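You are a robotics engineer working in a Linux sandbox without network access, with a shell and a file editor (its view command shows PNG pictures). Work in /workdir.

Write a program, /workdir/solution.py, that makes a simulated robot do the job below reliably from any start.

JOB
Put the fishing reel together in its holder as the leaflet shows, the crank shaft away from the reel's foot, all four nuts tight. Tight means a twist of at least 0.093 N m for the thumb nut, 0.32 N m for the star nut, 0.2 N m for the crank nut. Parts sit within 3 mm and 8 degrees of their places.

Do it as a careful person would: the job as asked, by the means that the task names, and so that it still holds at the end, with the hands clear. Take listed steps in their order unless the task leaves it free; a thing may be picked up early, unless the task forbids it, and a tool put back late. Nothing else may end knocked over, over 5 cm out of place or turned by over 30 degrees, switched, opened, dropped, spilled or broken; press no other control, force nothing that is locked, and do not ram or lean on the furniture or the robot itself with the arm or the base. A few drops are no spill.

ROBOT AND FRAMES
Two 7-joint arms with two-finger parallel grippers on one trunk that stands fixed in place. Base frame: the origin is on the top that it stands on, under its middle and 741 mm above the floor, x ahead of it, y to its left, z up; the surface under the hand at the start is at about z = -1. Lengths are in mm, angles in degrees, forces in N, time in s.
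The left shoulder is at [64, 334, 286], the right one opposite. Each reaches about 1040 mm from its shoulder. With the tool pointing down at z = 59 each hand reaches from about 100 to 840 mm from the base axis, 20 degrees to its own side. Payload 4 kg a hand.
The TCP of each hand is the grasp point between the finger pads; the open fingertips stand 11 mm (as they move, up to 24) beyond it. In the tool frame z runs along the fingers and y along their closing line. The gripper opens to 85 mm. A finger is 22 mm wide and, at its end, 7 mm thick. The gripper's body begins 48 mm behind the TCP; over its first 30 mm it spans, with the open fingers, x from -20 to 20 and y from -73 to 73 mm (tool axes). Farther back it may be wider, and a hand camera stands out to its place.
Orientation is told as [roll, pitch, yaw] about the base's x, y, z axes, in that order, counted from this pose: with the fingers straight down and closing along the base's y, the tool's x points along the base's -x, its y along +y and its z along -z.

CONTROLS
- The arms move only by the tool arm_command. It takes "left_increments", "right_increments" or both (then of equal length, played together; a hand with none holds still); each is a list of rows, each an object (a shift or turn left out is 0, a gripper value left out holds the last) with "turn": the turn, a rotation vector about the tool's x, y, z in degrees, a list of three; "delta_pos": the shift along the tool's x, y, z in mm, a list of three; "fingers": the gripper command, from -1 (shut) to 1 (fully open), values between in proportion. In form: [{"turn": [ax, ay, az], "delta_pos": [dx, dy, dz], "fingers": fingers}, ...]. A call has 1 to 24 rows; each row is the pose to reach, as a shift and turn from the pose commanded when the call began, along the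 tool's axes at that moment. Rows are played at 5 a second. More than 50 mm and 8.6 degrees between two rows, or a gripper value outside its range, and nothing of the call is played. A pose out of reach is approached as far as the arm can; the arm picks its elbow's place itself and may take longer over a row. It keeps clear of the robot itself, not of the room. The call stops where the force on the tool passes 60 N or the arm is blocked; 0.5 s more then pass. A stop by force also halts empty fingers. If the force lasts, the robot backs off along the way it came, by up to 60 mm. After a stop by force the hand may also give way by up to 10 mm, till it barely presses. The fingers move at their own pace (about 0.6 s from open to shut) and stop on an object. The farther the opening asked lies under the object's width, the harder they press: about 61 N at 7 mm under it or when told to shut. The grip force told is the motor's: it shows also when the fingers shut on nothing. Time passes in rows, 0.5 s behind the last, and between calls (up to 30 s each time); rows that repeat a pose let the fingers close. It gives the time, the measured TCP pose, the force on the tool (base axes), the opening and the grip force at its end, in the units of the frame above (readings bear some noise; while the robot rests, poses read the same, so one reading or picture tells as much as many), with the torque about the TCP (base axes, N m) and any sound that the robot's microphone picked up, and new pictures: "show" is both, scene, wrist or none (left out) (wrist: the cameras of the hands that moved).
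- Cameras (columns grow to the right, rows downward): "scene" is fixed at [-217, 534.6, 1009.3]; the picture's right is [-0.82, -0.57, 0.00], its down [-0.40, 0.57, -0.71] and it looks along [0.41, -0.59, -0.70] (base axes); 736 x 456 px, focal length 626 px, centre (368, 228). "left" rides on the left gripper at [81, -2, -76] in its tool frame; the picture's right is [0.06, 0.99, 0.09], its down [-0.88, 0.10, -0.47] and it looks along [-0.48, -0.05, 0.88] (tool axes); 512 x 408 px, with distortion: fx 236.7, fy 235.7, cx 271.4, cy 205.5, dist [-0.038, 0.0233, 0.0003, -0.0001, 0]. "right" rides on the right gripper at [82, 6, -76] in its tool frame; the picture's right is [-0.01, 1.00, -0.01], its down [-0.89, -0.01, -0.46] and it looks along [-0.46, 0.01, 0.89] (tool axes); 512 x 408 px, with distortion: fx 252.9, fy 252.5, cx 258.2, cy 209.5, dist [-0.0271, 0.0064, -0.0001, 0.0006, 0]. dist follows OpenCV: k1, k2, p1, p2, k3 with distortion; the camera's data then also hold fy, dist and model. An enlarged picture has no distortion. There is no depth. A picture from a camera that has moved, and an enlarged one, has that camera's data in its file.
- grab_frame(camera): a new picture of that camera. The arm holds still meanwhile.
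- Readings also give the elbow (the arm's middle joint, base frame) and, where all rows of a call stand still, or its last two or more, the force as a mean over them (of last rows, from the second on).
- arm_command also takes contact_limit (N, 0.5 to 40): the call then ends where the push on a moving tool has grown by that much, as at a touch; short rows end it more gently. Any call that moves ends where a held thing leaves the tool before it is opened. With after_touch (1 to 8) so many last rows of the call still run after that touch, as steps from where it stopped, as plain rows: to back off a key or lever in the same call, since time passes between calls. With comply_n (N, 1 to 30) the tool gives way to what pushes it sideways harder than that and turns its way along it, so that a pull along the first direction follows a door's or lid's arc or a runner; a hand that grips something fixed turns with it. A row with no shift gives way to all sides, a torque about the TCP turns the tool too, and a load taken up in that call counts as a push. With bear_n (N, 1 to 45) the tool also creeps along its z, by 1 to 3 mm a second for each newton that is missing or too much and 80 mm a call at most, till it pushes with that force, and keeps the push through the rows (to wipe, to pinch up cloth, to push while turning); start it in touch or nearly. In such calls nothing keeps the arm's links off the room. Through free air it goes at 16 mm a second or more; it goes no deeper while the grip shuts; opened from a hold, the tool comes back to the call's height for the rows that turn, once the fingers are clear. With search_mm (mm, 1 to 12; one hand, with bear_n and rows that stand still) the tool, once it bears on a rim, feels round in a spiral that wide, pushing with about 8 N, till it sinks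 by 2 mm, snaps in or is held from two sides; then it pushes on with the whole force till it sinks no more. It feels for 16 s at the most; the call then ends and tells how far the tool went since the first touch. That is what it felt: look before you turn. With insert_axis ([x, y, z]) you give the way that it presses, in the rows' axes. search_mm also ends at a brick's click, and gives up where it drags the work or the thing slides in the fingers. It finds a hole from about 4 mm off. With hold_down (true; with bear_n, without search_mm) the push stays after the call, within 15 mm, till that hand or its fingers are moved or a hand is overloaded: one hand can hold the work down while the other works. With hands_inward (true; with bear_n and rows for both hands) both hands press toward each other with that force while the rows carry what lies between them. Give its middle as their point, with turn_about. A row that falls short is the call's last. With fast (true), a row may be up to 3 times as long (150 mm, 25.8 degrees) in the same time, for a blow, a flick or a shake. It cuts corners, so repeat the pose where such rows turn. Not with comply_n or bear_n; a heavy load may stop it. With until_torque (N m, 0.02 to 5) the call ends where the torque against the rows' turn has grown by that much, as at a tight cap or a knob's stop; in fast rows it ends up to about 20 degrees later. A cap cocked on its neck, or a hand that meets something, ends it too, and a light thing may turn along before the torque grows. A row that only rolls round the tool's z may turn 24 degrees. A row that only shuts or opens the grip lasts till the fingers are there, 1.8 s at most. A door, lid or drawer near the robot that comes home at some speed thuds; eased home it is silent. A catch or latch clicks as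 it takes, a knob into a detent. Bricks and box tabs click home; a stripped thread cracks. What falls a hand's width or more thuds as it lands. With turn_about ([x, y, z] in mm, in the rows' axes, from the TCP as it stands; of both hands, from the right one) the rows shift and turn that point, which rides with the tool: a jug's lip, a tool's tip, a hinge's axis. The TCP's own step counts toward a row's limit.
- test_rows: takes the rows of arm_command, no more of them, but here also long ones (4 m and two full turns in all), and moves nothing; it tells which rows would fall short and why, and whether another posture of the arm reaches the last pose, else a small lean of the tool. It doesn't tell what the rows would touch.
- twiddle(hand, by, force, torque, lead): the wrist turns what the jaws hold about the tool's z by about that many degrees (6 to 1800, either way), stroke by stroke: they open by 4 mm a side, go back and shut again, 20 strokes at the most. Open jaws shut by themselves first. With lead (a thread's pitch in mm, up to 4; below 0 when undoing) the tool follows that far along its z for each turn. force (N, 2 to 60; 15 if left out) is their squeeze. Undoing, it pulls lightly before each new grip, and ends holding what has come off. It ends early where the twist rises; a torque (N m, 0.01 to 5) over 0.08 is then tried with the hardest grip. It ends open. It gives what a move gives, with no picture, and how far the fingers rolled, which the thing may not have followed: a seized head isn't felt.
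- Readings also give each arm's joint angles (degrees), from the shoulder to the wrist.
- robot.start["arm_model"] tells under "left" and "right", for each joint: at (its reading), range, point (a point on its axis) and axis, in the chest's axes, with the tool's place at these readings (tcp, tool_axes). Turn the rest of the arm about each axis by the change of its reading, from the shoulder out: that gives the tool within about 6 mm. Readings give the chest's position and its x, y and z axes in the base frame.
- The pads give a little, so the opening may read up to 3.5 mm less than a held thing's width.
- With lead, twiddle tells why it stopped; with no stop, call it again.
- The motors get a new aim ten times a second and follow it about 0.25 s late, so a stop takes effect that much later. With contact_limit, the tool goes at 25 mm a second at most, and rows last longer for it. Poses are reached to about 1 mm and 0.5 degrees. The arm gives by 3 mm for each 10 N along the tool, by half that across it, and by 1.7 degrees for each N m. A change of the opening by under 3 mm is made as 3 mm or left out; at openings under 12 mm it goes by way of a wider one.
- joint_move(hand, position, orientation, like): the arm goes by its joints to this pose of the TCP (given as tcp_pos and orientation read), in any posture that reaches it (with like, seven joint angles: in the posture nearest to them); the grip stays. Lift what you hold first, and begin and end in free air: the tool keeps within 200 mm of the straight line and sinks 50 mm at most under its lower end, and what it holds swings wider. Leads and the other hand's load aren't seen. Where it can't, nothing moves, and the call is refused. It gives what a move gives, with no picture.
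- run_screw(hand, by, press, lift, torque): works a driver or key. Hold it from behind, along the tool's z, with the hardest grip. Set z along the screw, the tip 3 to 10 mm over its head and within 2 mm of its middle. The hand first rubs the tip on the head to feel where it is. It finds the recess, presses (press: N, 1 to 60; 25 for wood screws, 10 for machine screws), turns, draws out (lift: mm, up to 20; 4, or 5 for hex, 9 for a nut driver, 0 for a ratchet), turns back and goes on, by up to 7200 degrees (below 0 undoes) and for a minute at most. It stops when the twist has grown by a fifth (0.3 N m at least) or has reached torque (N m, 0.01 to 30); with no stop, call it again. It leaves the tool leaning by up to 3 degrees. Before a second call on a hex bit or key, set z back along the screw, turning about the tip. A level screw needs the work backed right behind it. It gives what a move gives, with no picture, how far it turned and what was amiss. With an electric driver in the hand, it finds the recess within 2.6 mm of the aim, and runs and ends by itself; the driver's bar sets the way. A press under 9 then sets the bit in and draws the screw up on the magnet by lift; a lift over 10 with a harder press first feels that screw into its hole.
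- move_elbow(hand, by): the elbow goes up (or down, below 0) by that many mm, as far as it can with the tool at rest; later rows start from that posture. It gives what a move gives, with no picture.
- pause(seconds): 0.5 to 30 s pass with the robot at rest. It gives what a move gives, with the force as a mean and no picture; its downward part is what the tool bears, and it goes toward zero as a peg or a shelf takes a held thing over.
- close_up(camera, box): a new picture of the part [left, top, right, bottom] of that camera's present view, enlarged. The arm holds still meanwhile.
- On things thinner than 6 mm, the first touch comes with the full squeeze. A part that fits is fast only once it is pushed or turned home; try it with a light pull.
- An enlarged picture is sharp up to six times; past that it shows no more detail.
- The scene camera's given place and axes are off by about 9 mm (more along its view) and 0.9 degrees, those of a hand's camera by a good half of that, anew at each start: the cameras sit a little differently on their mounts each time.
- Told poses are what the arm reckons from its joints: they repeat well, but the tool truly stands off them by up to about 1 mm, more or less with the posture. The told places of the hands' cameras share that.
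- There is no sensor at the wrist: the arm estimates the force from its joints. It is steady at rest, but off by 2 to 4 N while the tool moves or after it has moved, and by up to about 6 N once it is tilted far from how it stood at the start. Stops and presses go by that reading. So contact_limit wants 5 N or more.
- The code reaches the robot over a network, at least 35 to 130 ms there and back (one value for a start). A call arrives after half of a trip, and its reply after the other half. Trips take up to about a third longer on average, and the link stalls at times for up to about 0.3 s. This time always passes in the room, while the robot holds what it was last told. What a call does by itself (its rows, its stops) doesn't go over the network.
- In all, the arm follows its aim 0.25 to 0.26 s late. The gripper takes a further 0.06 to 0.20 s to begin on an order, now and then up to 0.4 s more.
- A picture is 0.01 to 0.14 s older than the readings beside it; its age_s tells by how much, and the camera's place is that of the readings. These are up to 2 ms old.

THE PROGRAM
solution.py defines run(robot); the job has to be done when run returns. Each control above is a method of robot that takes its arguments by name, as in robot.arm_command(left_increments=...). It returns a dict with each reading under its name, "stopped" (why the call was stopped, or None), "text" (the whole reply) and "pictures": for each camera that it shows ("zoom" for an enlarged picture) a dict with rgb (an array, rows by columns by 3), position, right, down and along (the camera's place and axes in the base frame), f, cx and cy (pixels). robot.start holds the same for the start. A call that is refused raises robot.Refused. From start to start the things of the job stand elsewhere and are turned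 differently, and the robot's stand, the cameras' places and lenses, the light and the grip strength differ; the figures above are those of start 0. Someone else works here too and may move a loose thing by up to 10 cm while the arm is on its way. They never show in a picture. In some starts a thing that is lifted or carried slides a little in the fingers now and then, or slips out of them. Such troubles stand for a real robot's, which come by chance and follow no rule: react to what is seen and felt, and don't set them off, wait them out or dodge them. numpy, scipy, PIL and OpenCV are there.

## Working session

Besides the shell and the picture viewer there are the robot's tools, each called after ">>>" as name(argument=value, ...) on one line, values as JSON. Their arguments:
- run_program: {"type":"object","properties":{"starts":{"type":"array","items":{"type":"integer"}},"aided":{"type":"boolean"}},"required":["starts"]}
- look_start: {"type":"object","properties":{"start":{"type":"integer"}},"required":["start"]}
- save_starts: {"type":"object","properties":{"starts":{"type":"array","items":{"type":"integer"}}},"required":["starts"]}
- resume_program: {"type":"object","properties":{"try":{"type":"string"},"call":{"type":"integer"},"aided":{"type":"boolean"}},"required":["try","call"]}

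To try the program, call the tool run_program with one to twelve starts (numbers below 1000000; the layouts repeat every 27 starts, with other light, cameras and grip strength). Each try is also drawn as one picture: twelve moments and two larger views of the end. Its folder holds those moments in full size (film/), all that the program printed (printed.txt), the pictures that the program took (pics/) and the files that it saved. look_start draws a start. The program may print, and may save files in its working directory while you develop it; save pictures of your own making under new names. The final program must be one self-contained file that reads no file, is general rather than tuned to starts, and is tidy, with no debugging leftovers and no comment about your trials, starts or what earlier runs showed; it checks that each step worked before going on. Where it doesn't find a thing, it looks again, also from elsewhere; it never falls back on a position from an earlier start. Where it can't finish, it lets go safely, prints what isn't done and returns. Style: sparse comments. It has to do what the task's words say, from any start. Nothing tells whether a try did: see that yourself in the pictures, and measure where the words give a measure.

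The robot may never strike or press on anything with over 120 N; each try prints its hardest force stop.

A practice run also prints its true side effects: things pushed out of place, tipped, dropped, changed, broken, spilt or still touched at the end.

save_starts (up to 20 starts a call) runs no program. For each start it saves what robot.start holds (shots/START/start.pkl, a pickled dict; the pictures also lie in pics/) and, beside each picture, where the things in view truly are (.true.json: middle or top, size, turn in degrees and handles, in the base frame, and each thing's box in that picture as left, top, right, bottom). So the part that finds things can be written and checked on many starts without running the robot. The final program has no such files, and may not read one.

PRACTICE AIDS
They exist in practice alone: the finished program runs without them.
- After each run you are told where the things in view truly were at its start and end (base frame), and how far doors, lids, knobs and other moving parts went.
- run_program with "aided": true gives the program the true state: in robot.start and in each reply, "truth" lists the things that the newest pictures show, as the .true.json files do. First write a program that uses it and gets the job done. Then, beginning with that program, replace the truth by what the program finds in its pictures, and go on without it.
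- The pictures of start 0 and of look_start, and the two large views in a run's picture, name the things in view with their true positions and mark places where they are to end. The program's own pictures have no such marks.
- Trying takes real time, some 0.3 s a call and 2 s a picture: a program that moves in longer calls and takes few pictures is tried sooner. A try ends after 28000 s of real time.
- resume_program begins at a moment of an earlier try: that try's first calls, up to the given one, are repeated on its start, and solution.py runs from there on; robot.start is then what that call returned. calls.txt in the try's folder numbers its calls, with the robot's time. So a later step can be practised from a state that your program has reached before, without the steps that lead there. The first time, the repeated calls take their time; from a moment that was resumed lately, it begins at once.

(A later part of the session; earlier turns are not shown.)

```bash
cd /workdir && wc -l src/*.py && ls runs | tail -20
```

```text
   102 src/a_geometry.py
   187 src/b_shape.py
   173 src/c_parts.py
   191 src/d_vision.py
   244 src/e_arm.py
   134 src/f_bench.py
   374 src/g_finding.py
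   234 src/h_grasps.py
   170 src/i_handling.py
   246 src/j_assembly.py
  2055 total
022_start4
022_start5
022_start7
023_start0
023_start15
023_start19
023_start2
023_start23
023_start24
023_start25
023_start7
024_start3
025_start10
025_start13
025_start15
025_start25
025_start34
025_start6
025_start7
025_start8
```

```bash
cd /workdir && cat src/a_geometry.py src/b_shape.py src/c_parts.py
```

```text
"""Puts the fishing reel together in its holder, in the order of the leaflet.

Parts are found and measured by fitting their edges to the hand cameras' pictures.
Lengths are in mm, angles in degrees; poses are 4 x 4 matrices in the base frame.
"""
from copy import copy
from functools import cached_property, lru_cache
from itertools import islice, product
from operator import attrgetter, itemgetter

import cv2
import numpy as np
from numpy.linalg import inv, norm
from scipy import ndimage
from scipy.optimize import least_squares
from scipy.spatial import ConvexHull
from scipy.spatial.transform import Rotation


# ---------------------------------------------------------------- geometry

def pose(shift=(0, 0, 0), turn=(0, 0, 0)):
    T = np.eye(4)
    T[:3, :3] = cv2.Rodrigues(np.radians(np.array(turn, float)))[0]
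    T[:3, 3] = shift
    return T


def rz(angle):
    return pose(turn=(0, 0, angle))


def ry(angle):
    return pose(turn=(0, angle, 0))


def rx(angle):
    return pose(turn=(angle, 0, 0))


def up(height):
    return pose((0, 0, height))


def apply(T, points):
    return np.asarray(points) @ T[:3, :3].T + T[:3, 3]


def turn_of(T):
    return Rotation.from_matrix(T[:3, :3]).as_rotvec(degrees=True)


def wrap(angle, period=360):
    return (angle + period / 2) % period - period / 2


def bearing(v):
    return np.degrees(np.arctan2(v[1], v[0]))


def heading(angle):
    return np.array([np.cos(np.radians(angle)), np.sin(np.radians(angle)), 0 * angle]).T


def unit(v):
    return v / np.maximum(norm(v, axis=-1, keepdims=True), 1e-9)


def swing(a, b):
    """The shortest turn that takes direction a to direction b."""
    axis = np.cross(a, b)
    return unit(axis) * np.degrees(np.arctan2(norm(axis), np.dot(a, b)))


def nudge(T, x):
    """T shifted and turned about its origin, along the base's axes."""
    return pose(T[:3, 3] + x[:3], x[3:6]) @ pose(-T[:3, 3]) @ T


def change(A, B):
    """The nudge that takes A to B."""
    return np.r_[B[:3, 3] - A[:3, 3], turn_of(B @ inv(A))]


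def slant(T):
    return np.degrees(np.arccos(np.clip(T[2, 2], -1, 1)))


def lattice(reach, step, a=(1, 0, 0), b=(0, 1, 0)):
    ticks = step * np.arange(-round(reach / step), round(reach / step) + 1.)
    return (ticks[:, None, None] * np.array(a) + ticks[:, None] * np.array(b)).reshape(-1, 3)


Z = np.array([0., 0., 1.])
FLAT = np.array([1., 1., 0.])
DOWN = ry(180)
first, scoring = itemgetter(0), attrgetter("score")


def tool(place, yaw, tilt=0):
    """A tool pose whose camera faces along yaw; a positive tilt raises the camera."""
    return pose(place) @ rz(yaw) @ ry(tilt) @ DOWN
from a_geometry import *  #DEV


# ---------------------------------------------------------------- shapes

class Shape:
    """A rigid thing as edges that a picture shows and solids that hide them."""

    def __init__(self):
        self.rings, self.walls, self.domes, self.lines = [], [], [], []
        self.tubes, self.blocks, self.corners = [], [], []

    def ring(self, r, z, at=(0, 0)):
        self.rings.append((*at, z, r))
        return self

    def wall(self, r0, z0, r1, z1, at=(0, 0)):
        self.walls.append((*at, r0, z0, r1, z1))
        return self

    def solid(self, r, z0, z1, at=(0, 0), bore=0):
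        self.tubes.append((*at, bore, r, z0, z1))
        self.corners += [[*at, z] + r * heading(np.arange(0, 360, 90 if r < 5 else 30)) for z in (z0, z1)]
        return self

    def convex(self, corners):
        faces = np.unique(ConvexHull(corners).equations.round(6), axis=0)
        self.blocks.append((faces[:, :3], -faces[:, 3]))
        self.corners.append(corners)
        return self

    def outline(self, corners, z):
        self.lines += [((*a, z), (*b, z)) for a, b in zip(corners, np.roll(corners, -1, 0))]
        return self

    def tube(self, r, z0, z1, bore=0, chamfer=0, mouth=0, at=(0, 0)):
        for z, inward in ((z0, 1), (z1, -1)):
            self.ring(r - chamfer, z, at)
            if chamfer:
                self.ring(r, z + inward * chamfer, at)
            if bore:
                self.ring(bore + mouth, z, at)
            if mouth:
                self.ring(bore, z + inward * mouth, at)
        self.solid(r - chamfer, z0, z1, at, bore + mouth)
        if chamfer or mouth:
            self.tubes.append((*at, bore, r, z0 + max(chamfer, mouth), z1 - max(chamfer, mouth)))
        return self.wall(r, z0 + chamfer, r, z1 - chamfer, at)

    def dome(self, r, z0, z1):
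        radius = (r * r / (z1 - z0) + z1 - z0) / 2
        self.domes.append((radius, z1 - radius, z0))
        for z in np.linspace(z0, z1, 5)[1:-1]:
            self.solid(np.sqrt((z1 - z) * (2 * radius + z - z1)), z0, z)
        self.corners.append([z1 * Z])
        return self.ring(r, z0)

    def prism(self, corners, z0, z1, edges=True):
        if edges:
            self.outline(corners, z0).outline(corners, z1)
            self.lines += [((*c, z0), (*c, z1)) for c in corners]
        return self.convex([(*c, z) for c in corners for z in (z0, z1)])

    def box(self, x0, x1, y0, y1, z0, z1, edges=True):
        return self.prism([(x0, y0), (x1, y0), (x1, y1), (x0, y1)], z0, z1, edges)

    @cached_property
    def skin(self):
        return np.vstack(self.corners)

    @cached_property
    def ball(self):
        centre = (self.skin.min(0) + self.skin.max(0)) / 2
        return centre, 1.04 * norm(self.skin - centre, axis=1).max()

    def distance(self, points):
        gap = np.full(len(points), np.inf)
        if self.tubes:
            x, y, _, outer, z0, z1 = np.array(self.tubes).T[:, :, None]
            beside = np.hypot(points[:, 0] - x, points[:, 1] - y) - outer
            beyond = np.maximum(z0 - points[:, 2], points[:, 2] - z1)
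            gap = (np.hypot(beside.clip(0), beyond.clip(0)) + np.maximum(beside, beyond).clip(None, 0)).min(0)
        for normals, offsets in self.blocks:
            gap = np.minimum(gap, (points @ normals.T - offsets).max(1))
        return gap

    def top(self, points):
        """The height of the highest broad face over or under each point."""
        heights = [np.full(len(points), -np.inf)]
        for x, y, inner, outer, _, z in self.tubes:
            r = np.hypot(points[:, 0] - x, points[:, 1] - y)
            heights.append(np.where((outer > 15) & (r >= inner) & (r < outer), z, -np.inf))
        for normals, offsets in self.blocks:
            level = abs(normals[:, 2]) < 0.5
            within = (points @ normals[level].T < offsets[level]).all(1)
            heights.append(np.where(within, offsets[normals[:, 2].argmax()], -np.inf))
        return np.max(heights, axis=0)

    def hides(self, eye, points, margin=-0.06):
        ray = eye - points
        hidden = np.zeros(len(points), bool)
        if self.tubes:
            x, y, inner, outer, z0, z1 = np.array(self.tubes).T[:, :, None]
            rise = np.where(abs(ray[:, 2]) < 1e-6, 1e-6, ray[:, 2])
            a, b = (z0 - margin - points[:, 2]) / rise, (z1 + margin - points[:, 2]) / rise
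            first, last = np.minimum(a, b).clip(0, 1), np.maximum(a, b).clip(0, 1)
            dx, dy = points[:, 0] - x, points[:, 1] - y
            nearest = -(dx * ray[:, 0] + dy * ray[:, 1]) / (ray[:, 0] ** 2 + ray[:, 1] ** 2 + 1e-9)
            r0, r1, r2 = (np.hypot(dx + t * ray[:, 0], dy + t * ray[:, 1])
                          for t in (nearest.clip(first, last), first, last))
            in_wall = (inner == 0) | (np.maximum(r1, r2) > inner - margin)
            hidden = ((last > first) & (r0 < outer + margin) & in_wall).any(0)
        for normals, offsets in self.blocks:
            rate = ray @ normals.T + 1e-9
            t = (offsets + margin - points @ normals.T) / rate
            hidden |= np.where(rate < 0, t, 0).max(1).clip(0) < np.where(rate > 0, t, 1).min(1).clip(None, 1)
        return hidden

    def edges(self, eye, spacing):
        """Points on the edges that are seen from eye, and the edges' directions there."""
        points, tangents, lines = [np.zeros((0, 3))], [np.zeros((0, 3))], list(self.lines)
        for x, y, z, r in self.rings:
            count = max(8, int(2 * np.pi * r / spacing))
            out = heading(np.arange(count) * 360 / count + 37 * r)
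            points.append([x, y, z] + r * out)
            tangents.append(out[:, [1, 0, 2]] * [-1, 1, 0])
        for r, z, z0 in self.domes:
            toward = unit(eye - z * Z)
            out = apply(pose(turn=swing(Z, toward)), heading(np.arange(0, 360, np.degrees(spacing / r))))
            out = unit(out + toward * r / norm(eye - z * Z))
            out = out[z + r * out[:, 2] > z0]
            points.append(z * Z + r * out)
            tangents.append(np.cross(out, toward))
        for x, y, r0, z0, r1, z1 in self.walls:
            toward = eye[:2] - [x, y]
            cosine = (r0 + (r1 - r0) * (eye[2] - z0) / (z1 - z0)) / (norm(toward) + 1e-9)
            for sign in (1, -1) if abs(cosine) < 1 else ():
                out = heading(bearing(toward) + sign * np.degrees(np.arccos(cosine)))
                lines.append(([x, y, z0] + r0 * out, [x, y, z1] + r1 * out))
        if lines:
            a, b = np.array(lines, float).transpose(1, 0, 2)
            seen_length = norm(np.cross(b - a, unit(eye - a)), axis=1)
            counts = np.ceil(seen_length / spacing - 0.15).astype(int)
            which = np.repeat(np.arange(len(a)), counts)
            share = (np.arange(len(which)) - (np.cumsum(counts) - counts)[which] + 0.5) / counts[which]
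            points.append(a[which] + share[:, None] * (b - a)[which])
            tangents.append(unit(b - a)[which])
        points, tangents = np.vstack(points), np.vstack(tangents)
        seen = ~self.hides(eye, points)
        return points[seen], tangents[seen]


class Body:
    """A shape at a place."""

    def __init__(self, shape, T):
        self.shape, self.T = shape, T

    @property
    def centre(self):
        return apply(self.T, self.shape.ball[0])

    def local(self, points):
        return (points - self.T[:3, 3]) @ self.T[:3, :3]


def in_sight(eye, points, bodies):
    seen = np.ones(len(points), bool)
    rays = unit(points - eye)
    for body in bodies:
        toward = body.centre - eye
        near = seen & (toward @ toward - (rays @ toward).clip(0) ** 2 < body.shape.ball[1] ** 2)
        if near.any():
            seen[near] = ~body.shape.hides(body.local(eye), body.local(points[near]), 0.4)
    return seen


def gaps(balls, bodies, far=60):
    """The least distance from each body to the balls (rows of x, y, z and radius), up to far."""
    low, high = (balls[:, :3] - balls[:, 3:]).min(0), (balls[:, :3] + balls[:, 3:]).max(0)
    out = np.full(len(bodies), float(far))
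    for i, body in enumerate(bodies):
        centre, reach = body.centre, body.shape.ball[1] + far
        if norm(centre - centre.clip(low, high)) < reach:
            near = balls[norm(balls[:, :3] - centre, axis=1) - balls[:, 3] < reach]
            out[i] = (body.shape.distance(body.local(near[:, :3])) - near[:, 3]).min(initial=far)
    return out
from b_shape import *  #DEV


# ---------------------------------------------------------------- the reel
# The frame's axes: x along its two rods, y toward its foot, z up from the holder's top.

ROD_A, ROD_B, PIN, SHAFT = (-39, 0), (39, 0), (0, -39), (0, -24)
BOARD = 16


def dish_shape():
    s = Shape().tube(47, 0, 20, bore=31, chamfer=1.2).ring(31, 10).solid(32, 0, 10)
    return s.tube(8, 9, 18, bore=3.2, chamfer=1, mouth=1)


def frame_shape():
    s = dish_shape().tube(2.35, 19, 34, chamfer=0.8, at=PIN)
    for at in (ROD_A, ROD_B):
        s.wall(2.32, 20, 2.32, 82, at).wall(2.5, 83, 2.5, 95, at).ring(2.5, 95.3, at).solid(2.3, 20, 96, at)
    return s.box(-5.8, 5.8, 44, 55, 5, 46).box(-32, 32, 53.1, 57, 33, 46.3)


def spool_shape():
    s = Shape().tube(2.97, 0, 70, chamfer=1).tube(6, 50.2, 51.8).wall(25, 13, 25, 47).solid(25, 12, 48)
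    return s.tube(28, 9.8, 12.4, chamfer=0.7).tube(28, 47.4, 50.1, chamfer=0.7)


def plate_shape():
    s = Shape().tube(47, 0, 5).ring(3, 5, ROD_A).ring(3, 5, ROD_B).ring(3.7, 5)
    s.ring(3.55, 5, SHAFT).wall(3.55, 5, 3.55, 29, SHAFT).wall(4, 34, 4, 62, SHAFT)
    return s.ring(4, 62.6, SHAFT).ring(3, 63.7, SHAFT).solid(3.55, 4, 63, SHAFT).solid(4, 33, 62.6, SHAFT)


def gear_shape(teeth, root, tip, flank, height, bore):
    tooth = [(root, -flank, 0), (tip, -0.52, 0), (tip, 0.52, 0), (root, flank, 0)]
    corners = np.vstack([apply(rz(360 * k / teeth), tooth) for k in range(teeth)])[:, :2]
    s = Shape().outline(corners, height).outline(corners, 0).ring(bore, height).ring(bore, 0)
    return s.wall(tip - 0.3, 0, tip - 0.3, height).solid(tip - 1.5, 0, height, bore=bore)


def cover_shape():
    s = Shape().ring(46.8, 17.8).ring(47, 0).wall(47, 0, 47, 17).solid(46.8, 0, 17.8).tube(10, 17, 27, chamfer=1)
    return s.ring(3.1, 18, ROD_A).ring(3.1, 18, ROD_B).ring(8.3, 18, SHAFT)


def star_shape():
    s = Shape().tube(9, 0, 12, bore=4.3, chamfer=0.5, mouth=0.85)
    arm = [(7, -4.55, 0), (22, -2.9, 0), (23.7, -0.5, 0), (23.7, 0.5, 0), (22, 2.9, 0), (7, 4.55, 0)]
    face = [(7, -4, 0), (21.7, -2.3, 0), (23.1, 0, 0), (21.7, 2.3, 0), (7, 4, 0)]
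    for k in range(6):
        s.prism(apply(rz(60 * k), arm)[:, :2], 3.8, 10.1).outline(apply(rz(60 * k), face)[:, :2], 10.7)
    return s


def crank_shape():
    s = Shape().tube(9, 0, 8, bore=4.3, chamfer=0.65, mouth=0.85).box(-48, 48, -6, 6, 0, 4)
    for at in ((-43, 0), (43, 0)):
        s.ring(5.9, 31, at).ring(8.4, 28.2, at).wall(8.4, 15, 8.4, 28, at).wall(5.7, 5, 8.2, 14, at)
        s.solid(8.35, 14, 28.2, at).solid(5.6, 4, 30.9, at)
    return s


def thumb_nut_shape():
    s = Shape().ring(8.56, 14).ring(3.65, 14).ring(2.75, 13.2).ring(9, 0.7).ring(3.65, 0).wall(9, 1, 9, 13)
    return s.solid(8.45, 0, 14, bore=3.6).solid(8.9, 0.8, 13.2, bore=2.75)


def cap_shape():
    return Shape().ring(9.85, 0.5).wall(9.85, 1, 9.85, 12.6).solid(9.4, 0, 12.7).dome(9.55, 12.7, 18.1)


def holder_shape():
    s = Shape().box(-80, 80, -80, 80, -BOARD, 0)
    for at in (*product((-37.5, 37.5), repeat=2), (-11.5, 55), (11.5, 55)):
        s.solid(4.8, 0, 12, at)
    return s


def block_shape():
    s = Shape().box(-74.5, 74.5, -34.5, 34.5, 0, 14).ring(3.6, 14, (-35, 0))
    for at in ((28, -21.5), (28, 21.5), (65, 0)):
        s.tube(2.3, 14, 26, at=at)
    return s


def leaflet_shape():
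    sheet = pose((0, -96, 2)) @ rx(61)
    s = Shape().convex([(x, *p) for x in (-210, 210) for p in ((-96, 0), (-96, 2), (49.4, 264.3), (97, 0))])
    s.lines += [apply(sheet, [(x, 0, 0.1), (x, 300, 0.1)]) for x in (-210, 210)]
    s.lines += [apply(sheet, [(x, 95, 0.1), (x, 271, 0.1)]) for x in (-122, -41, 41, 122)]
    s.lines += [apply(sheet, [(-210, y, 0.1), (210, y, 0.1)]) for y in (0, 95, 183, 271, 300)]
    return s


class Hold:
    """A stretch of a part, from z0 to z1 along the upright line through axle, that the pads can pinch."""

    def __init__(self, width, z0, z1, axle=(0, 0), spin_step=15):
        self.width, self.z0, self.z1, self.axle = width, z0, z1, axle
        self.middle, self.spins = pose((*axle, (z0 + z1) / 2)), range(0, 360, spin_step)


class Kind:
    """A sort of part, fitted by the first of its holds. It looks the same after a turn by period (0: after
    any turn), and like sketch from afar. It can come to lie tipped about its x axis by any of the angles
    in rests, and is righted by putting it down at ever smaller angles out of stages. Turned over
    about the height mirror it looks much the same, and if it is reversible it is the same."""

    def __init__(self, name, shape, colour=None, holds=(), period=0, rests=(), stages=(), reversible=False, mirror=0,
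                 sketch=None):
        self.name, self.shape, self.colour, self.holds = name, shape, colour, holds
        self.period, self.rests, self.stages, self.reversible = period, rests, (0, *stages), reversible
        self.sketch, self.sketch_period = sketch or (shape, period)
        self.radius, self.height = norm(shape.skin[:, :2], axis=1).max(), shape.skin[:, 2].max()
        self.middle, self.mirror = np.array([0, 0, self.height / 2]), mirror
        self.reversal = up(2 * mirror or self.height) @ rx(180)
        self.extent = np.hypot(self.radius, self.height / 2)
        self.step = np.clip(self.radius / 9, 2.6 if sketch else 1.4, 3.5)
        self.spots = min(0.55 * self.radius, 28) * heading(np.arange(0, 360, 60)) + Z * min(self.height / 2, 20)

    def resting(self, turn):
        """The part turned like this and standing on the origin."""
        T = turn @ pose(-self.middle)
        return up(-apply(T, self.shape.skin)[:, 2].min()) @ T

    def rests_at(self, tipped):
        return any(abs(abs(tipped) - abs(rest)) < 3 for rest in (0, *self.rests))

    def aligned(self, T, like):
        """The pose nearest to like in which the part looks as it does at T."""
        if self.reversible and T[:3, 2] @ like[:3, 2] < 0:
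            T = T @ self.reversal
        turn = bearing((inv(T) @ like)[:, 0])
        return T @ rz(turn - wrap(turn, self.period) if self.period else turn)


DISH = dish_shape()
FRAME = Kind("reel frame", frame_shape(), period=360)
HOLDER = Kind("holder", holder_shape())
LEAFLET = Kind("leaflet", leaflet_shape())
BLOCK = Kind("block", block_shape(), "brown", period=360, sketch=(Shape().box(-74.5, 74.5, -34.5, 34.5, 0, 14), 180))
PILLAR = Kind("pillar", Shape().tube(6, 0, 40, bore=2.95, chamfer=0.52, mouth=0.82), "grey", [Hold(12, 20, 40)],
              rests=[90], reversible=True)
SPOOL = Kind("spool", spool_shape(), "grey", [Hold(6, 54, 70), Hold(56, 9, 13), Hold(56, 47, 51)],
             rests=[22, 90, 141], stages=[22, 90], mirror=29.95)
PLATE = Kind("bridge plate", plate_shape(), "grey", [Hold(8, 36, 63, SHAFT), Hold(8, 20, 40, SHAFT)], 360,
             rests=[-139], stages=[42], sketch=(Shape().tube(47, 0, 5, bore=3.7), 0))
SMALL_GEAR = Kind("small gear", gear_shape(12, 5.85, 8.05, 1.08, 12, 3.32), "brown", [Hold(13, 2.5, 12)], 30,
                  rests=[90], reversible=True, sketch=(Shape().tube(7.4, 0, 12, bore=3.3), 0))
LARGE_GEAR = Kind("large gear", gear_shape(29, 16, 18.02, 1.2, 9, 4.27), "brown", [Hold(33, 2, 9)], 360 / 29,
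                  rests=[90], stages=[45], reversible=True, sketch=(Shape().tube(17.2, 0, 9, bore=4.3), 0))
COLLAR = Kind("drag collar", Shape().tube(13, 0, 3, chamfer=0.55).tube(7.5, 2, 19, bore=4.5, chamfer=1), "black",
              [Hold(15, 6, 19), Hold(26, 0, 3)], rests=[109, 180], stages=[30, 109])
COVER = Kind("gear cover", cover_shape(), "blue", [Hold(20, 19.5, 27)], 360,
             rests=[166, 180], sketch=(Shape().tube(47, 0, 18).tube(10, 17, 27), 0))
THUMB_NUT = Kind("thumb nut", thumb_nut_shape(), "grey", [Hold(18, 4.5, 14)], rests=[90], reversible=True)
STAR_NUT = Kind("star nut", star_shape(), "brown", [Hold(42, 4, 10.5, spin_step=60)], 60, rests=[180], stages=[70],
                mirror=6.95)
CRANK = Kind("crank", crank_shape(), "black", [Hold(18, 1.8, 8, spin_step=180), Hold(17, 15, 28, (43, 0)),
                                               Hold(17, 15, 28, (-43, 0))], 180, rests=[100])
CRANK_NUT = Kind("crank nut", cap_shape(), "black", [Hold(20, 3, 13)], rests=[90, 180], stages=[90])
CRANK.spots = np.array([(-43., 0, 24), (43, 0, 24)])
PLATE.spots[:, 2], SPOOL.spots[:, 2], PILLAR.spots[::2, 2] = 5, 50, 37


class Thing(Body):
    def __init__(self, kind, T, score=1):
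        super().__init__(kind.shape, T)
        self.kind, self.score = kind, score

    @property
    def middle(self):
        return apply(self.T, self.kind.middle)
```

```bash
cd /workdir && cat src/d_vision.py src/e_arm.py
```

```text
from c_parts import *  #DEV


# ---------------------------------------------------------------- pictures

def camera_pose(picture):
    T = np.eye(4)
    T[:3] = np.c_[picture["right"], picture["down"], picture["along"], picture["position"]]
    T[:3, :3] = Rotation.from_matrix(T[:3, :3]).as_matrix()
    return T


def sample(image, uv):
    uv = np.asarray(uv, np.float32)
    flat = uv.reshape(len(uv), -1, 2)
    out = [cv2.remap(image, flat[i:i + 30000], None, cv2.INTER_LINEAR, borderMode=cv2.BORDER_REPLICATE)
           for i in range(0, len(flat), 30000)]
    return np.concatenate(out).reshape(uv.shape[:-1] + image.shape[2:])


class View:
    """An enlarged picture; screens are the bodies known to stand in it."""

    def __init__(self, picture, correction=np.eye(4), grey=140):
        self.rgb, self.f = picture["rgb"], picture["f"]
        self.centre = np.array([picture["cx"], picture["cy"]])
        self.told = camera_pose(picture)
        self.T = self.told @ correction
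        self.grey, self.screens, self.fields = grey, [], {}

    @property
    def eye(self):
        return self.T[:3, 3]

    def pixels(self, local):
        return self.centre + self.f * local[..., :2] / np.maximum(local[..., 2:], 1)

    def project(self, points):
        return self.pixels(apply(inv(self.T), points))

    def on_level(self, uv, z):
        ray = self.T[:3, :3] @ np.r_[(uv - self.centre) / self.f, 1]
        return self.eye + ray * (z - self.eye[2]) / min(ray[2], -0.01)

    def inside(self, uv, border=3):
        return ((uv > border) & (uv < np.array(self.rgb.shape[1::-1]) - 1 - border)).all(-1)

    def shows(self, points):
        return self.inside(self.project(points)) & in_sight(self.eye, points, self.screens)

    def behind(self, bodies):
        twin = copy(self)
        twin.screens = self.screens + bodies
        return twin

    def scale(self, point):
        """Millimetres to the pixel at that point."""
        return max(apply(inv(self.T), point)[2], 30) / self.f

    @cached_property
    def smooth(self):
        return cv2.GaussianBlur(self.rgb.astype(np.float32), (0, 0), 0.7)

    @cached_property
    def grain(self):
        steps = norm(self.smooth[::3, 2::3] - self.smooth[::3, :-2:3], axis=2) / 2
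        return max(float(np.percentile(steps, 40)), 0.5)

    @cached_property
    def colours(self):
        """Masks of the colours, judged against the bench's grey."""
        r, g, b = ((cv2.blur(self.rgb, (3, 3)) + np.float32(5)) / np.float32(self.grey)).transpose(2, 0, 1)
        blue, brown = (b > 1.35 * r) & (b > 1.15 * g), (r > 1.25 * b) & (r > 1.02 * g)
        return {"blue": blue, "brown": brown, "black": (g < 0.48) & ~blue & ~brown, "grey": (g > 0.44) & ~blue & ~brown}

    def directions(self, shrink):
        """The edges' directions as doubled angles, in the picture made smaller by that factor."""
        if shrink not in self.fields:
            small = cv2.resize(self.rgb.astype(np.float32), None, fx=1 / shrink, fy=1 / shrink,
                               interpolation=cv2.INTER_AREA)
            gx, gy = cv2.Sobel(small, -1, 1, 0) / 8, cv2.Sobel(small, -1, 0, 1) / 8
            xx, yy, xy = (gx * gx).sum(2), (gy * gy).sum(2), (gx * gy).sum(2)
            level = xx + yy + 0.3 * cv2.GaussianBlur(xx + yy, (0, 0), 1.5)
            level += max(8 * float(np.percentile(level, 30)), 12)
            field = np.dstack([(xx - yy) / level, 2 * xy / level])
            field[[0, -1]] = field[:, [0, -1]] = 0
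            self.fields[shrink] = field
        return self.fields[shrink]

    def crossings(self, uv, normal, reach):
        """Offsets and strengths of the picture's edges along each normal."""
        t = np.arange(-reach - 2, reach + 3)
        across = normal[:, ::-1] * [1, -1]
        line = uv[:, None] + t[:, None] * normal[:, None]
        a, b, c = (sample(self.smooth, line + k * across[:, None]) for k in (-1.3, 0, 1.3))
        profile = (a + b + c) / 3
        slope = norm(profile[:, 2:] - profile[:, :-2], axis=2) / 2
        skew = norm(c - a, axis=2)[:, 2:-2] / 2.6
        left, mid, right = slope[:, :-2], slope[:, 1:-1], slope[:, 2:]
        peak = (mid > left) & (mid >= right)
        strength = peak * mid ** 2 / (mid ** 2 + 6 * skew ** 2 + (3 * self.grain) ** 2)
        strength = np.maximum(strength - 0.15, 0) / 0.85
        offset = t[2:-2] + peak * 0.5 * (right - left) / np.maximum(2 * mid - left - right, 1e-6)
        best = np.argsort(-strength, axis=1)[:, :6]
        return np.take_along_axis(offset, best, 1), np.take_along_axis(strength, best, 1)


def visible_edges(view, shape, T, spacing=5):
    """Edge points in the shape's frame, with their pixels and their normals in the picture."""
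    points, tangents = shape.edges(apply(inv(T), view.eye), spacing * view.scale(T[:3, 3]))
    seen = view.shows(apply(T, points))
    points, tangents = points[seen], tangents[seen]
    uv = view.project(apply(T, points))
    along = unit(view.project(apply(T, points + 0.1 * tangents)) - uv)
    return points, uv, along[:, ::-1] * [1, -1]


def shrinking(view, T, step):
    return 2 ** (max(0, round(2 * np.log2(step / 1.6 / view.scale(T[:3, 3])))) / 2)


def agreement(view, shape, T, shifts, step, most=150, screened=True):
    """How well the picture's edges run like the shape's, for T moved by each of shifts (step apart)."""
    shrink = shrinking(view, T, step)
    points, tangents = shape.edges(apply(inv(T), view.eye), 1.5 * step)
    seen = in_sight(view.eye, apply(T, points), view.screens if screened else [])
    if seen.sum() < max(8, 0.2 * len(seen)):
        return np.zeros(len(shifts))
    chosen = np.nonzero(seen)[0][np.unique(np.linspace(0, seen.sum() - 1, most).astype(int))]
    local = inv(view.T) @ T
    points, tangents = apply(local, points[chosen]), tangents[chosen] @ local[:3, :3].T
    a, b = unit(view.pixels(points + 0.1 * tangents) - view.pixels(points)).T
    wanted = np.c_[b * b - a * a, -2 * a * b].astype(np.float32).ravel() / len(a) * min(1, 0.4 + float(seen.mean()))
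    lens = np.array([[view.f, 0, view.centre[0] + 0.5 - shrink / 2],
                     [0, view.f, view.centre[1] + 0.5 - shrink / 2], [0, 0, shrink]])
    own = (lens @ points.T).astype(np.float32)
    moved = (lens @ (shifts @ view.T[:3, :3]).T).astype(np.float32)
    out = []
    for i in range(0, len(shifts), 2000):
        u, v, w = moved[:, i:i + 2000, None] + own[:, None]
        w = np.maximum(w, 1)
        found = cv2.remap(view.directions(shrink), u / w, v / w, cv2.INTER_LINEAR)
        out.append(found.reshape(len(w), -1) @ wanted)
    return np.concatenate(out)


def likeness(view, shape, T):
    """How well the shape's edges show in the picture, from 0 to about 0.7; they must do so in all directions."""
    shrink = shrinking(view, T, 0.55)
    points, uv, normal = visible_edges(view, shape, T, 3 * shrink)
    share = len(points) / max(len(shape.edges(apply(inv(T), view.eye), 3 * shrink * view.scale(T[:3, 3]))[0]), 1)
    if len(points) < 12:
        return 0.
    a, b = normal.T
    met = (sample(view.directions(shrink), (uv + 0.5) / shrink - 0.5) * np.c_[a * a - b * b, 2 * a * b]).sum(1)
    rates = np.linalg.eigvals(np.linalg.solve(normal.T @ normal + np.eye(2), normal.T @ (normal * met[:, None]))).real
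    return float(np.sqrt(rates.clip(0).prod())) * min(1, 0.5 + share)


def fit(pairs, placing, spread, reaches=(1.5, 0.6), start=None):
    """Finds the numbers x for which placing(x), a pose for each (view, shape) pair, best lays the
    shapes on the pictures' edges. Gives x and the share of edges that are met."""
    spread = np.array(spread, float)
    x = np.zeros(len(spread)) if start is None else np.array(start, float)
    prior = np.diag(spread ** -2.)
    for reach in reaches:
        poses = placing(x)
        nudged = [placing(x + 0.01 * e) for e in np.eye(len(x))]
        rows = []
        for i, (view, shape) in enumerate(pairs):
            points, uv, normal = visible_edges(view, shape, poses[i])
            if len(points):
                pixels = int(np.clip(reach / view.scale(poses[i][:3, 3]), 4, 60))
                rates = [((view.project(apply(T[i], points)) - uv) * normal).sum(1) / 0.01 for T in nudged]
                rows.append((np.array(rates).T, *view.crossings(uv, normal, pixels), np.full(len(uv), pixels)))
        if sum(len(r[0]) for r in rows) < 12:
            return x, 0.
        J, offset, strength, pixels = (np.concatenate(c) for c in zip(*rows))
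        step = np.zeros(len(x))
        for k in np.linspace(0, 1.2, 16).clip(0, 1):
            sigma = (pixels / 2.5) ** (1 - k)
            miss = offset - (J @ step)[:, None]
            pull = strength * np.exp(-0.5 * (miss / sigma[:, None]) ** 2)
            total = pull.sum(1)
            weight = 0.3 * total / (total + 0.2) / sigma ** 2
            H = J.T @ (J * weight[:, None]) + prior
            error = (pull * miss).sum(1) / (total + 1e-9)
            step += 1.3 * np.linalg.solve(H, J.T @ (weight * error) - prior @ (x + step))
        x = x + step
    met = (strength * np.exp(-0.5 * (miss / 1.3) ** 2)).max(1)
    return x, float(met.mean())
from d_vision import *  #DEV


# ---------------------------------------------------------------- the arms

UPPER_ARM, FOREARM, HAND = 421, 314, 309
OPEN = 85
STROKE = 120
MARGIN = 0.035
GRIPPER = Shape().box(-58, 108, -75, 75, -165, 24)


class Trouble(Exception):
    """A step did not work."""


def tip(width):
    """How far the fingertips stand beyond the TCP at this opening."""
    return np.sqrt(57.15 ** 2 - (width / 2 - 5.5) ** 2) - 32.9


def finger_boxes(width):
    end, near = tip(width), width / 2
    finger = ((11, 0, 6.6, -37.4, 0), (8, 6, 14, -45, -6), (19, 0, 31, -60, -39), (19, 0, min(44, 73 - near), -72, -55))
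    return [(-x, x, *sorted((side * (near + y0), side * (near + y1))), end + z0, end + z1)
            for x, y0, y1, z0, z1 in finger for side in (1, -1)] + [(-20, 20, -73, 73, -100, -48)]


@lru_cache(maxsize=64)
def finger_shape(width):
    s = Shape()
    for box in finger_boxes(width):
        s.box(*box, edges=False)
    return s


@lru_cache(maxsize=64)
def hand_balls(width):
    """The hand as balls in the tool's frame."""
    balls = [(0, 0, z, 40) for z in range(-135, -HAND, -35)] + [(0, 0, -HAND, 50)]
    for box in finger_boxes(width) + [(-56, -30, -17, 17, -121, -77), (33, 78, -46, 46, -164, -139)]:
        spans = np.reshape(box, (3, 2))
        r = np.diff(spans).min() / 2
        inner = [np.linspace(a + r, b - r, int((b - a - 2 * r) / (1.7 * r) + 1.9)) for a, b in spans]
        balls += [*product(*inner, [r]), *product(*spans, [0])]
    return np.array(balls)


def link(a, b, radius):
    return Body(Shape().solid(radius, -radius, norm(b - a) + radius), pose(a, swing(Z, unit(b - a + 0.01))))


def between(A, B, step):
    """The way from A to B, in rows that the arm takes."""
    move = change(A, B)
    rolls = norm(move[:3]) + norm(np.cross(move[3:], A[:3, 2])) < 1e-4
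    count = int(max(norm(move[:3]) / step, norm(move[3:]) / (23.8 if rolls else 8.4))) + 1
    return [nudge(A, move * k / count) for k in range(1, count)] + [B]


class Arm:
    def __init__(self, robot, name):
        self.robot, self.name = robot, name
        self.side = 1 if name == "left" else -1
        start = robot.start
        self.shoulder = start["chest position"] + start["arm_model"][name]["point"][0] * FLAT
        self.read(start)
        self.aim = self.T
        self.lens = robot.grab_frame(camera=name)["pictures"][name]
        self.mount = inv(self.T) @ camera_pose(self.lens)
        self.correction = np.eye(4)
        self.grey = np.median(self.lens["rgb"][:250], axis=(0, 1))
        self.load = self.load_seen = self.grasp = None
        self.sag = 0

    def read(self, reply):
        turn = Rotation.from_euler("xyz", reply[self.name + "_orientation"], degrees=True)
        self.T = pose(reply[self.name + "_tcp_pos"], turn.as_rotvec(degrees=True)) @ DOWN
        self.force = np.array(reply[self.name + "_wrist_force"])
        self.twist = reply[self.name + "_torque"][2]
        self.elbow = np.array(reply[self.name + "_elbow"])
        self.joints = np.array(reply[self.name + "_joint angles"])
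        self.width = reply[self.name + "_width"]
        self.stopped = reply["stopped"]
        note_reply(self, reply)  #LOG
        return reply

    def wrist(self, T):
        return T[:3, 3] - HAND * T[:3, 2] - self.shoulder

    def posture(self, T):
        """The joint angles at T with the elbow straight up."""
        wrist = self.wrist(T)
        span, azimuth = norm(wrist), bearing(wrist)
        bend = np.arccos(np.clip((span ** 2 - UPPER_ARM ** 2 - FOREARM ** 2) / (2 * UPPER_ARM * FOREARM), -1, 1))
        lean, bend = np.degrees([np.arccos(wrist[2] / span) - np.arcsin(FOREARM * np.sin(bend) / span), bend])
        rest = (rz(azimuth) @ ry(lean + bend)).T @ T
        return np.array([-self.side * azimuth, lean, 0, bend, self.side * bearing(rest[:, 2]), slant(rest),
                         -self.side * bearing(rest[2])])

    def raised_elbow(self, T):
        lean = np.radians(self.posture(T)[1])
        return UPPER_ARM * (np.sin(lean) * unit(self.wrist(T) * FLAT) + np.cos(lean) * Z)

    def strain(self, T):
        """How near the joints come to their ends at T, from 0 (nowhere) to 1 (out of reach) and more."""
        ends = abs(self.posture(T)[[0, 4, 5, 6]] - [0, 0, 64, 0]) / [160, 100, 50, 165]
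        return max(*ends, abs(norm(self.wrist(T)) - 491) / 240)

    def reach(self, T, joints):
        """Goes to T by the joints; False if the robot will not."""
        angles = Rotation.from_matrix((T @ DOWN)[:3, :3]).as_euler("xyz", degrees=True)
        before = self.joints, _STATE['t']  #LOG
        try:
            self.read(self.robot.joint_move(hand=self.name, position=T[:3, 3].tolist(), orientation=angles.tolist(),
                                            like=joints.tolist()))
        except self.robot.Refused:
            log('      REFUSED', self.name, self.joints, joints, T[:3, 3])  #LOG
            return False
        log('      hop', self.name, abs(self.joints - before[0]).max(), _STATE['t'] - before[1], abs(self.joints - joints).max(), norm(change(T, self.T)))  #LOG
        self.aim = self.T
        return True

    def straighten(self):
        """Raises the elbow, which swings out as the tool turns, in steps that leave the tool where it is."""
        T = self.aim
        for remaining in range(int(abs(self.joints[2]) / 28), 0, -1):
            if not self.reach(T, self.joints + (self.posture(T) - self.joints) / (remaining + 0.2)) or self.stopped:
                return

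    def hop(self, poses):
        """As many of the poses as lie on one straight move of the joints."""
        joints = (np.array([self.posture(T) for T in poses]) - self.posture(self.aim)) * [1, 1, 1, 1, 1, 0.7, 0.25]
        for count in range(2, len(poses) + 1):
            direction = unit(joints[count - 1])
            if norm(joints[:count] - np.outer(joints[:count] @ direction, direction), axis=1).max() > 0.8:
                return poses[:count - 1]
        return poses

    def holds(self):
        return bool(self.load) and self.width > self.grasp.hold.width - 4.5

    def coordinates(self, T):
        """Azimuth and radius of the wrist, height of the TCP, and the tool's lean and yaw against the arm."""
        wrist = self.wrist(T)
        local = rz(-bearing(wrist)) @ T
        lean = swing(-Z, local[:3, 2])
        yaw = wrap(bearing((pose(turn=-lean) @ local)[:, 0]))
        return np.r_[bearing(wrist), norm(wrist[:2]), T[2, 3], lean, yaw]

    def placed(self, c):
        """The pose with these coordinates, its radius kept within reach."""
        T = rz(c[0]) @ pose(turn=c[3:6]) @ rz(c[6] + 180) @ DOWN
        rise = c[2] - HAND * T[2, 2] - self.shoulder[2]
        radius = np.clip(c[1], *np.sqrt((np.array([258, 724]) ** 2 - rise ** 2).clip(0)))
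        T[:3, 3] = self.shoulder + radius * heading(c[0]) + rise * Z + HAND * T[:3, 2]
        return T

    def path(self, stops, step):
        poses = []
        for a, b in zip(stops, stops[1:]):
            probe = [self.placed(c) for c in np.linspace(a, b, 9)]
            moves = np.array([change(A, B) for A, B in zip(probe, probe[1:])])
            count = 8 * max(norm(moves[:, :3], axis=1).max() / step, norm(moves[:, 3:], axis=1).max() / 8.2)
            poses += [self.placed(c) for c in np.linspace(a, b, int(count + 0.99) + 1)[1:]]
        return poses

    def balls(self, poses, width, load=None, margin=MARGIN):
        """The arm, its hand and the load at each of the poses, with a margin that grows away from the fingertips."""
        hand = np.vstack([hand_balls(width), [*apply(self.mount @ self.correction, -16 * Z), 22]])
        hand[:, 3] += 0.5 + margin * (tip(width) - hand[:, 2])
        if load:
            hand = np.vstack([hand, np.insert(apply(load.T, load.shape.skin), 3, 0, axis=1)])
        balls = []
        for T in poses:
            elbow = self.raised_elbow(T)
            limbs = self.shoulder + np.r_[np.linspace(self.wrist(T), elbow, 6)[1:], np.linspace(elbow / 2, elbow, 4)]
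            balls += [np.c_[apply(T, hand[:, :3]), hand[:, 3]], np.insert(limbs, 3, 56, axis=1)]
        return np.vstack(balls)

    def links(self, T=None):
        """The arm as bodies, as it stands or as it would stand at T."""
        T, elbow = (self.T, self.elbow) if T is None else (T, self.shoulder + self.raised_elbow(T))
        wrist, palm = apply(T, -HAND * Z), apply(T, -110 * Z)
        return [link(self.shoulder, elbow, 62), link(elbow, wrist, 58), link(wrist, palm, 48), Body(GRIPPER, T)]

    def play(self, poses, width=None, step=48, **options):
        """Goes through the poses; False if the arm was stopped or fell short."""
        poses = [T for A, B in zip([self.aim] + poses, poses) for T in between(A, B, step)]
        for i in range(0, len(poses), 24):
            rows = []
            for T in poses[i:i + 24]:
                move = inv(self.aim) @ T
                rows.append({"delta_pos": move[:3, 3].tolist(), "turn": turn_of(move).tolist()})
                if width is not None:
                    rows[-1]["fingers"] = float(np.clip(2 * width / OPEN - 1, -1, 1))
            reply = self.read(self.robot.arm_command(**{self.name + "_increments": rows}, **options))
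            if self.stopped or "out of reach" in reply["text"]:
                self.aim = self.T
                return False
            self.aim = T
        return True

    def line(self, goal, step=12, width=None, rest=False, **options):
        arrived = self.play((1 + 2 * rest) * [goal], width, step, **options)
        if arrived and rest:
            self.aim = nudge(self.aim, 0.4 * change(self.aim, self.T))
        return arrived

    def roll(self, angle, step=23.5, **options):
        count = int(abs(angle) / step) + 1
        return self.play([self.aim @ rz(angle * (k + 1) / count) for k in range(count)], **options)

    def feel(self, goal, step):
        """Goes toward the goal till the tool touches something; True if it did."""
        return not self.line(goal, step, contact_limit=8)

    def rise(self, height):
        return self.line(up(height) @ self.aim, 10, rest=True)

    def grip(self, width):
        self.play(2 * [self.aim], width)

    def camera(self, T):
        return T @ self.mount @ self.correction

    def pixels(self, T, points):
        local = apply(inv(self.camera(T)), points)
        return [self.lens["cx"], self.lens["cy"]] + self.lens["f"] * local[..., :2] / np.maximum(local[..., 2:], 20)

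    def enlarge(self, u=0, v=0, half=np.inf):
        rows, columns = self.lens["rgb"].shape[:2]
        half = int(np.clip(half, rows / 12, rows / 2))
        wide = int(half * columns / rows)
        u, v = int(np.clip(u, wide, columns - wide)), int(np.clip(v, half, rows - half))
        reply = self.robot.close_up(camera=self.name, box=[u - wide, v - half, u + wide, v + half])
        view = View(reply["pictures"]["zoom"], self.correction, self.grey)
        view.arm, view.tool = self, view.told @ inv(self.mount)
        view.screens.append(Body(finger_shape(self.width), view.tool))
        return view

    def look(self, point, radius):
        depth = max(apply(inv(self.camera(self.T)), point)[2], 20)
        return self.enlarge(*self.pixels(self.T, point), self.lens["f"] * radius / depth)
```

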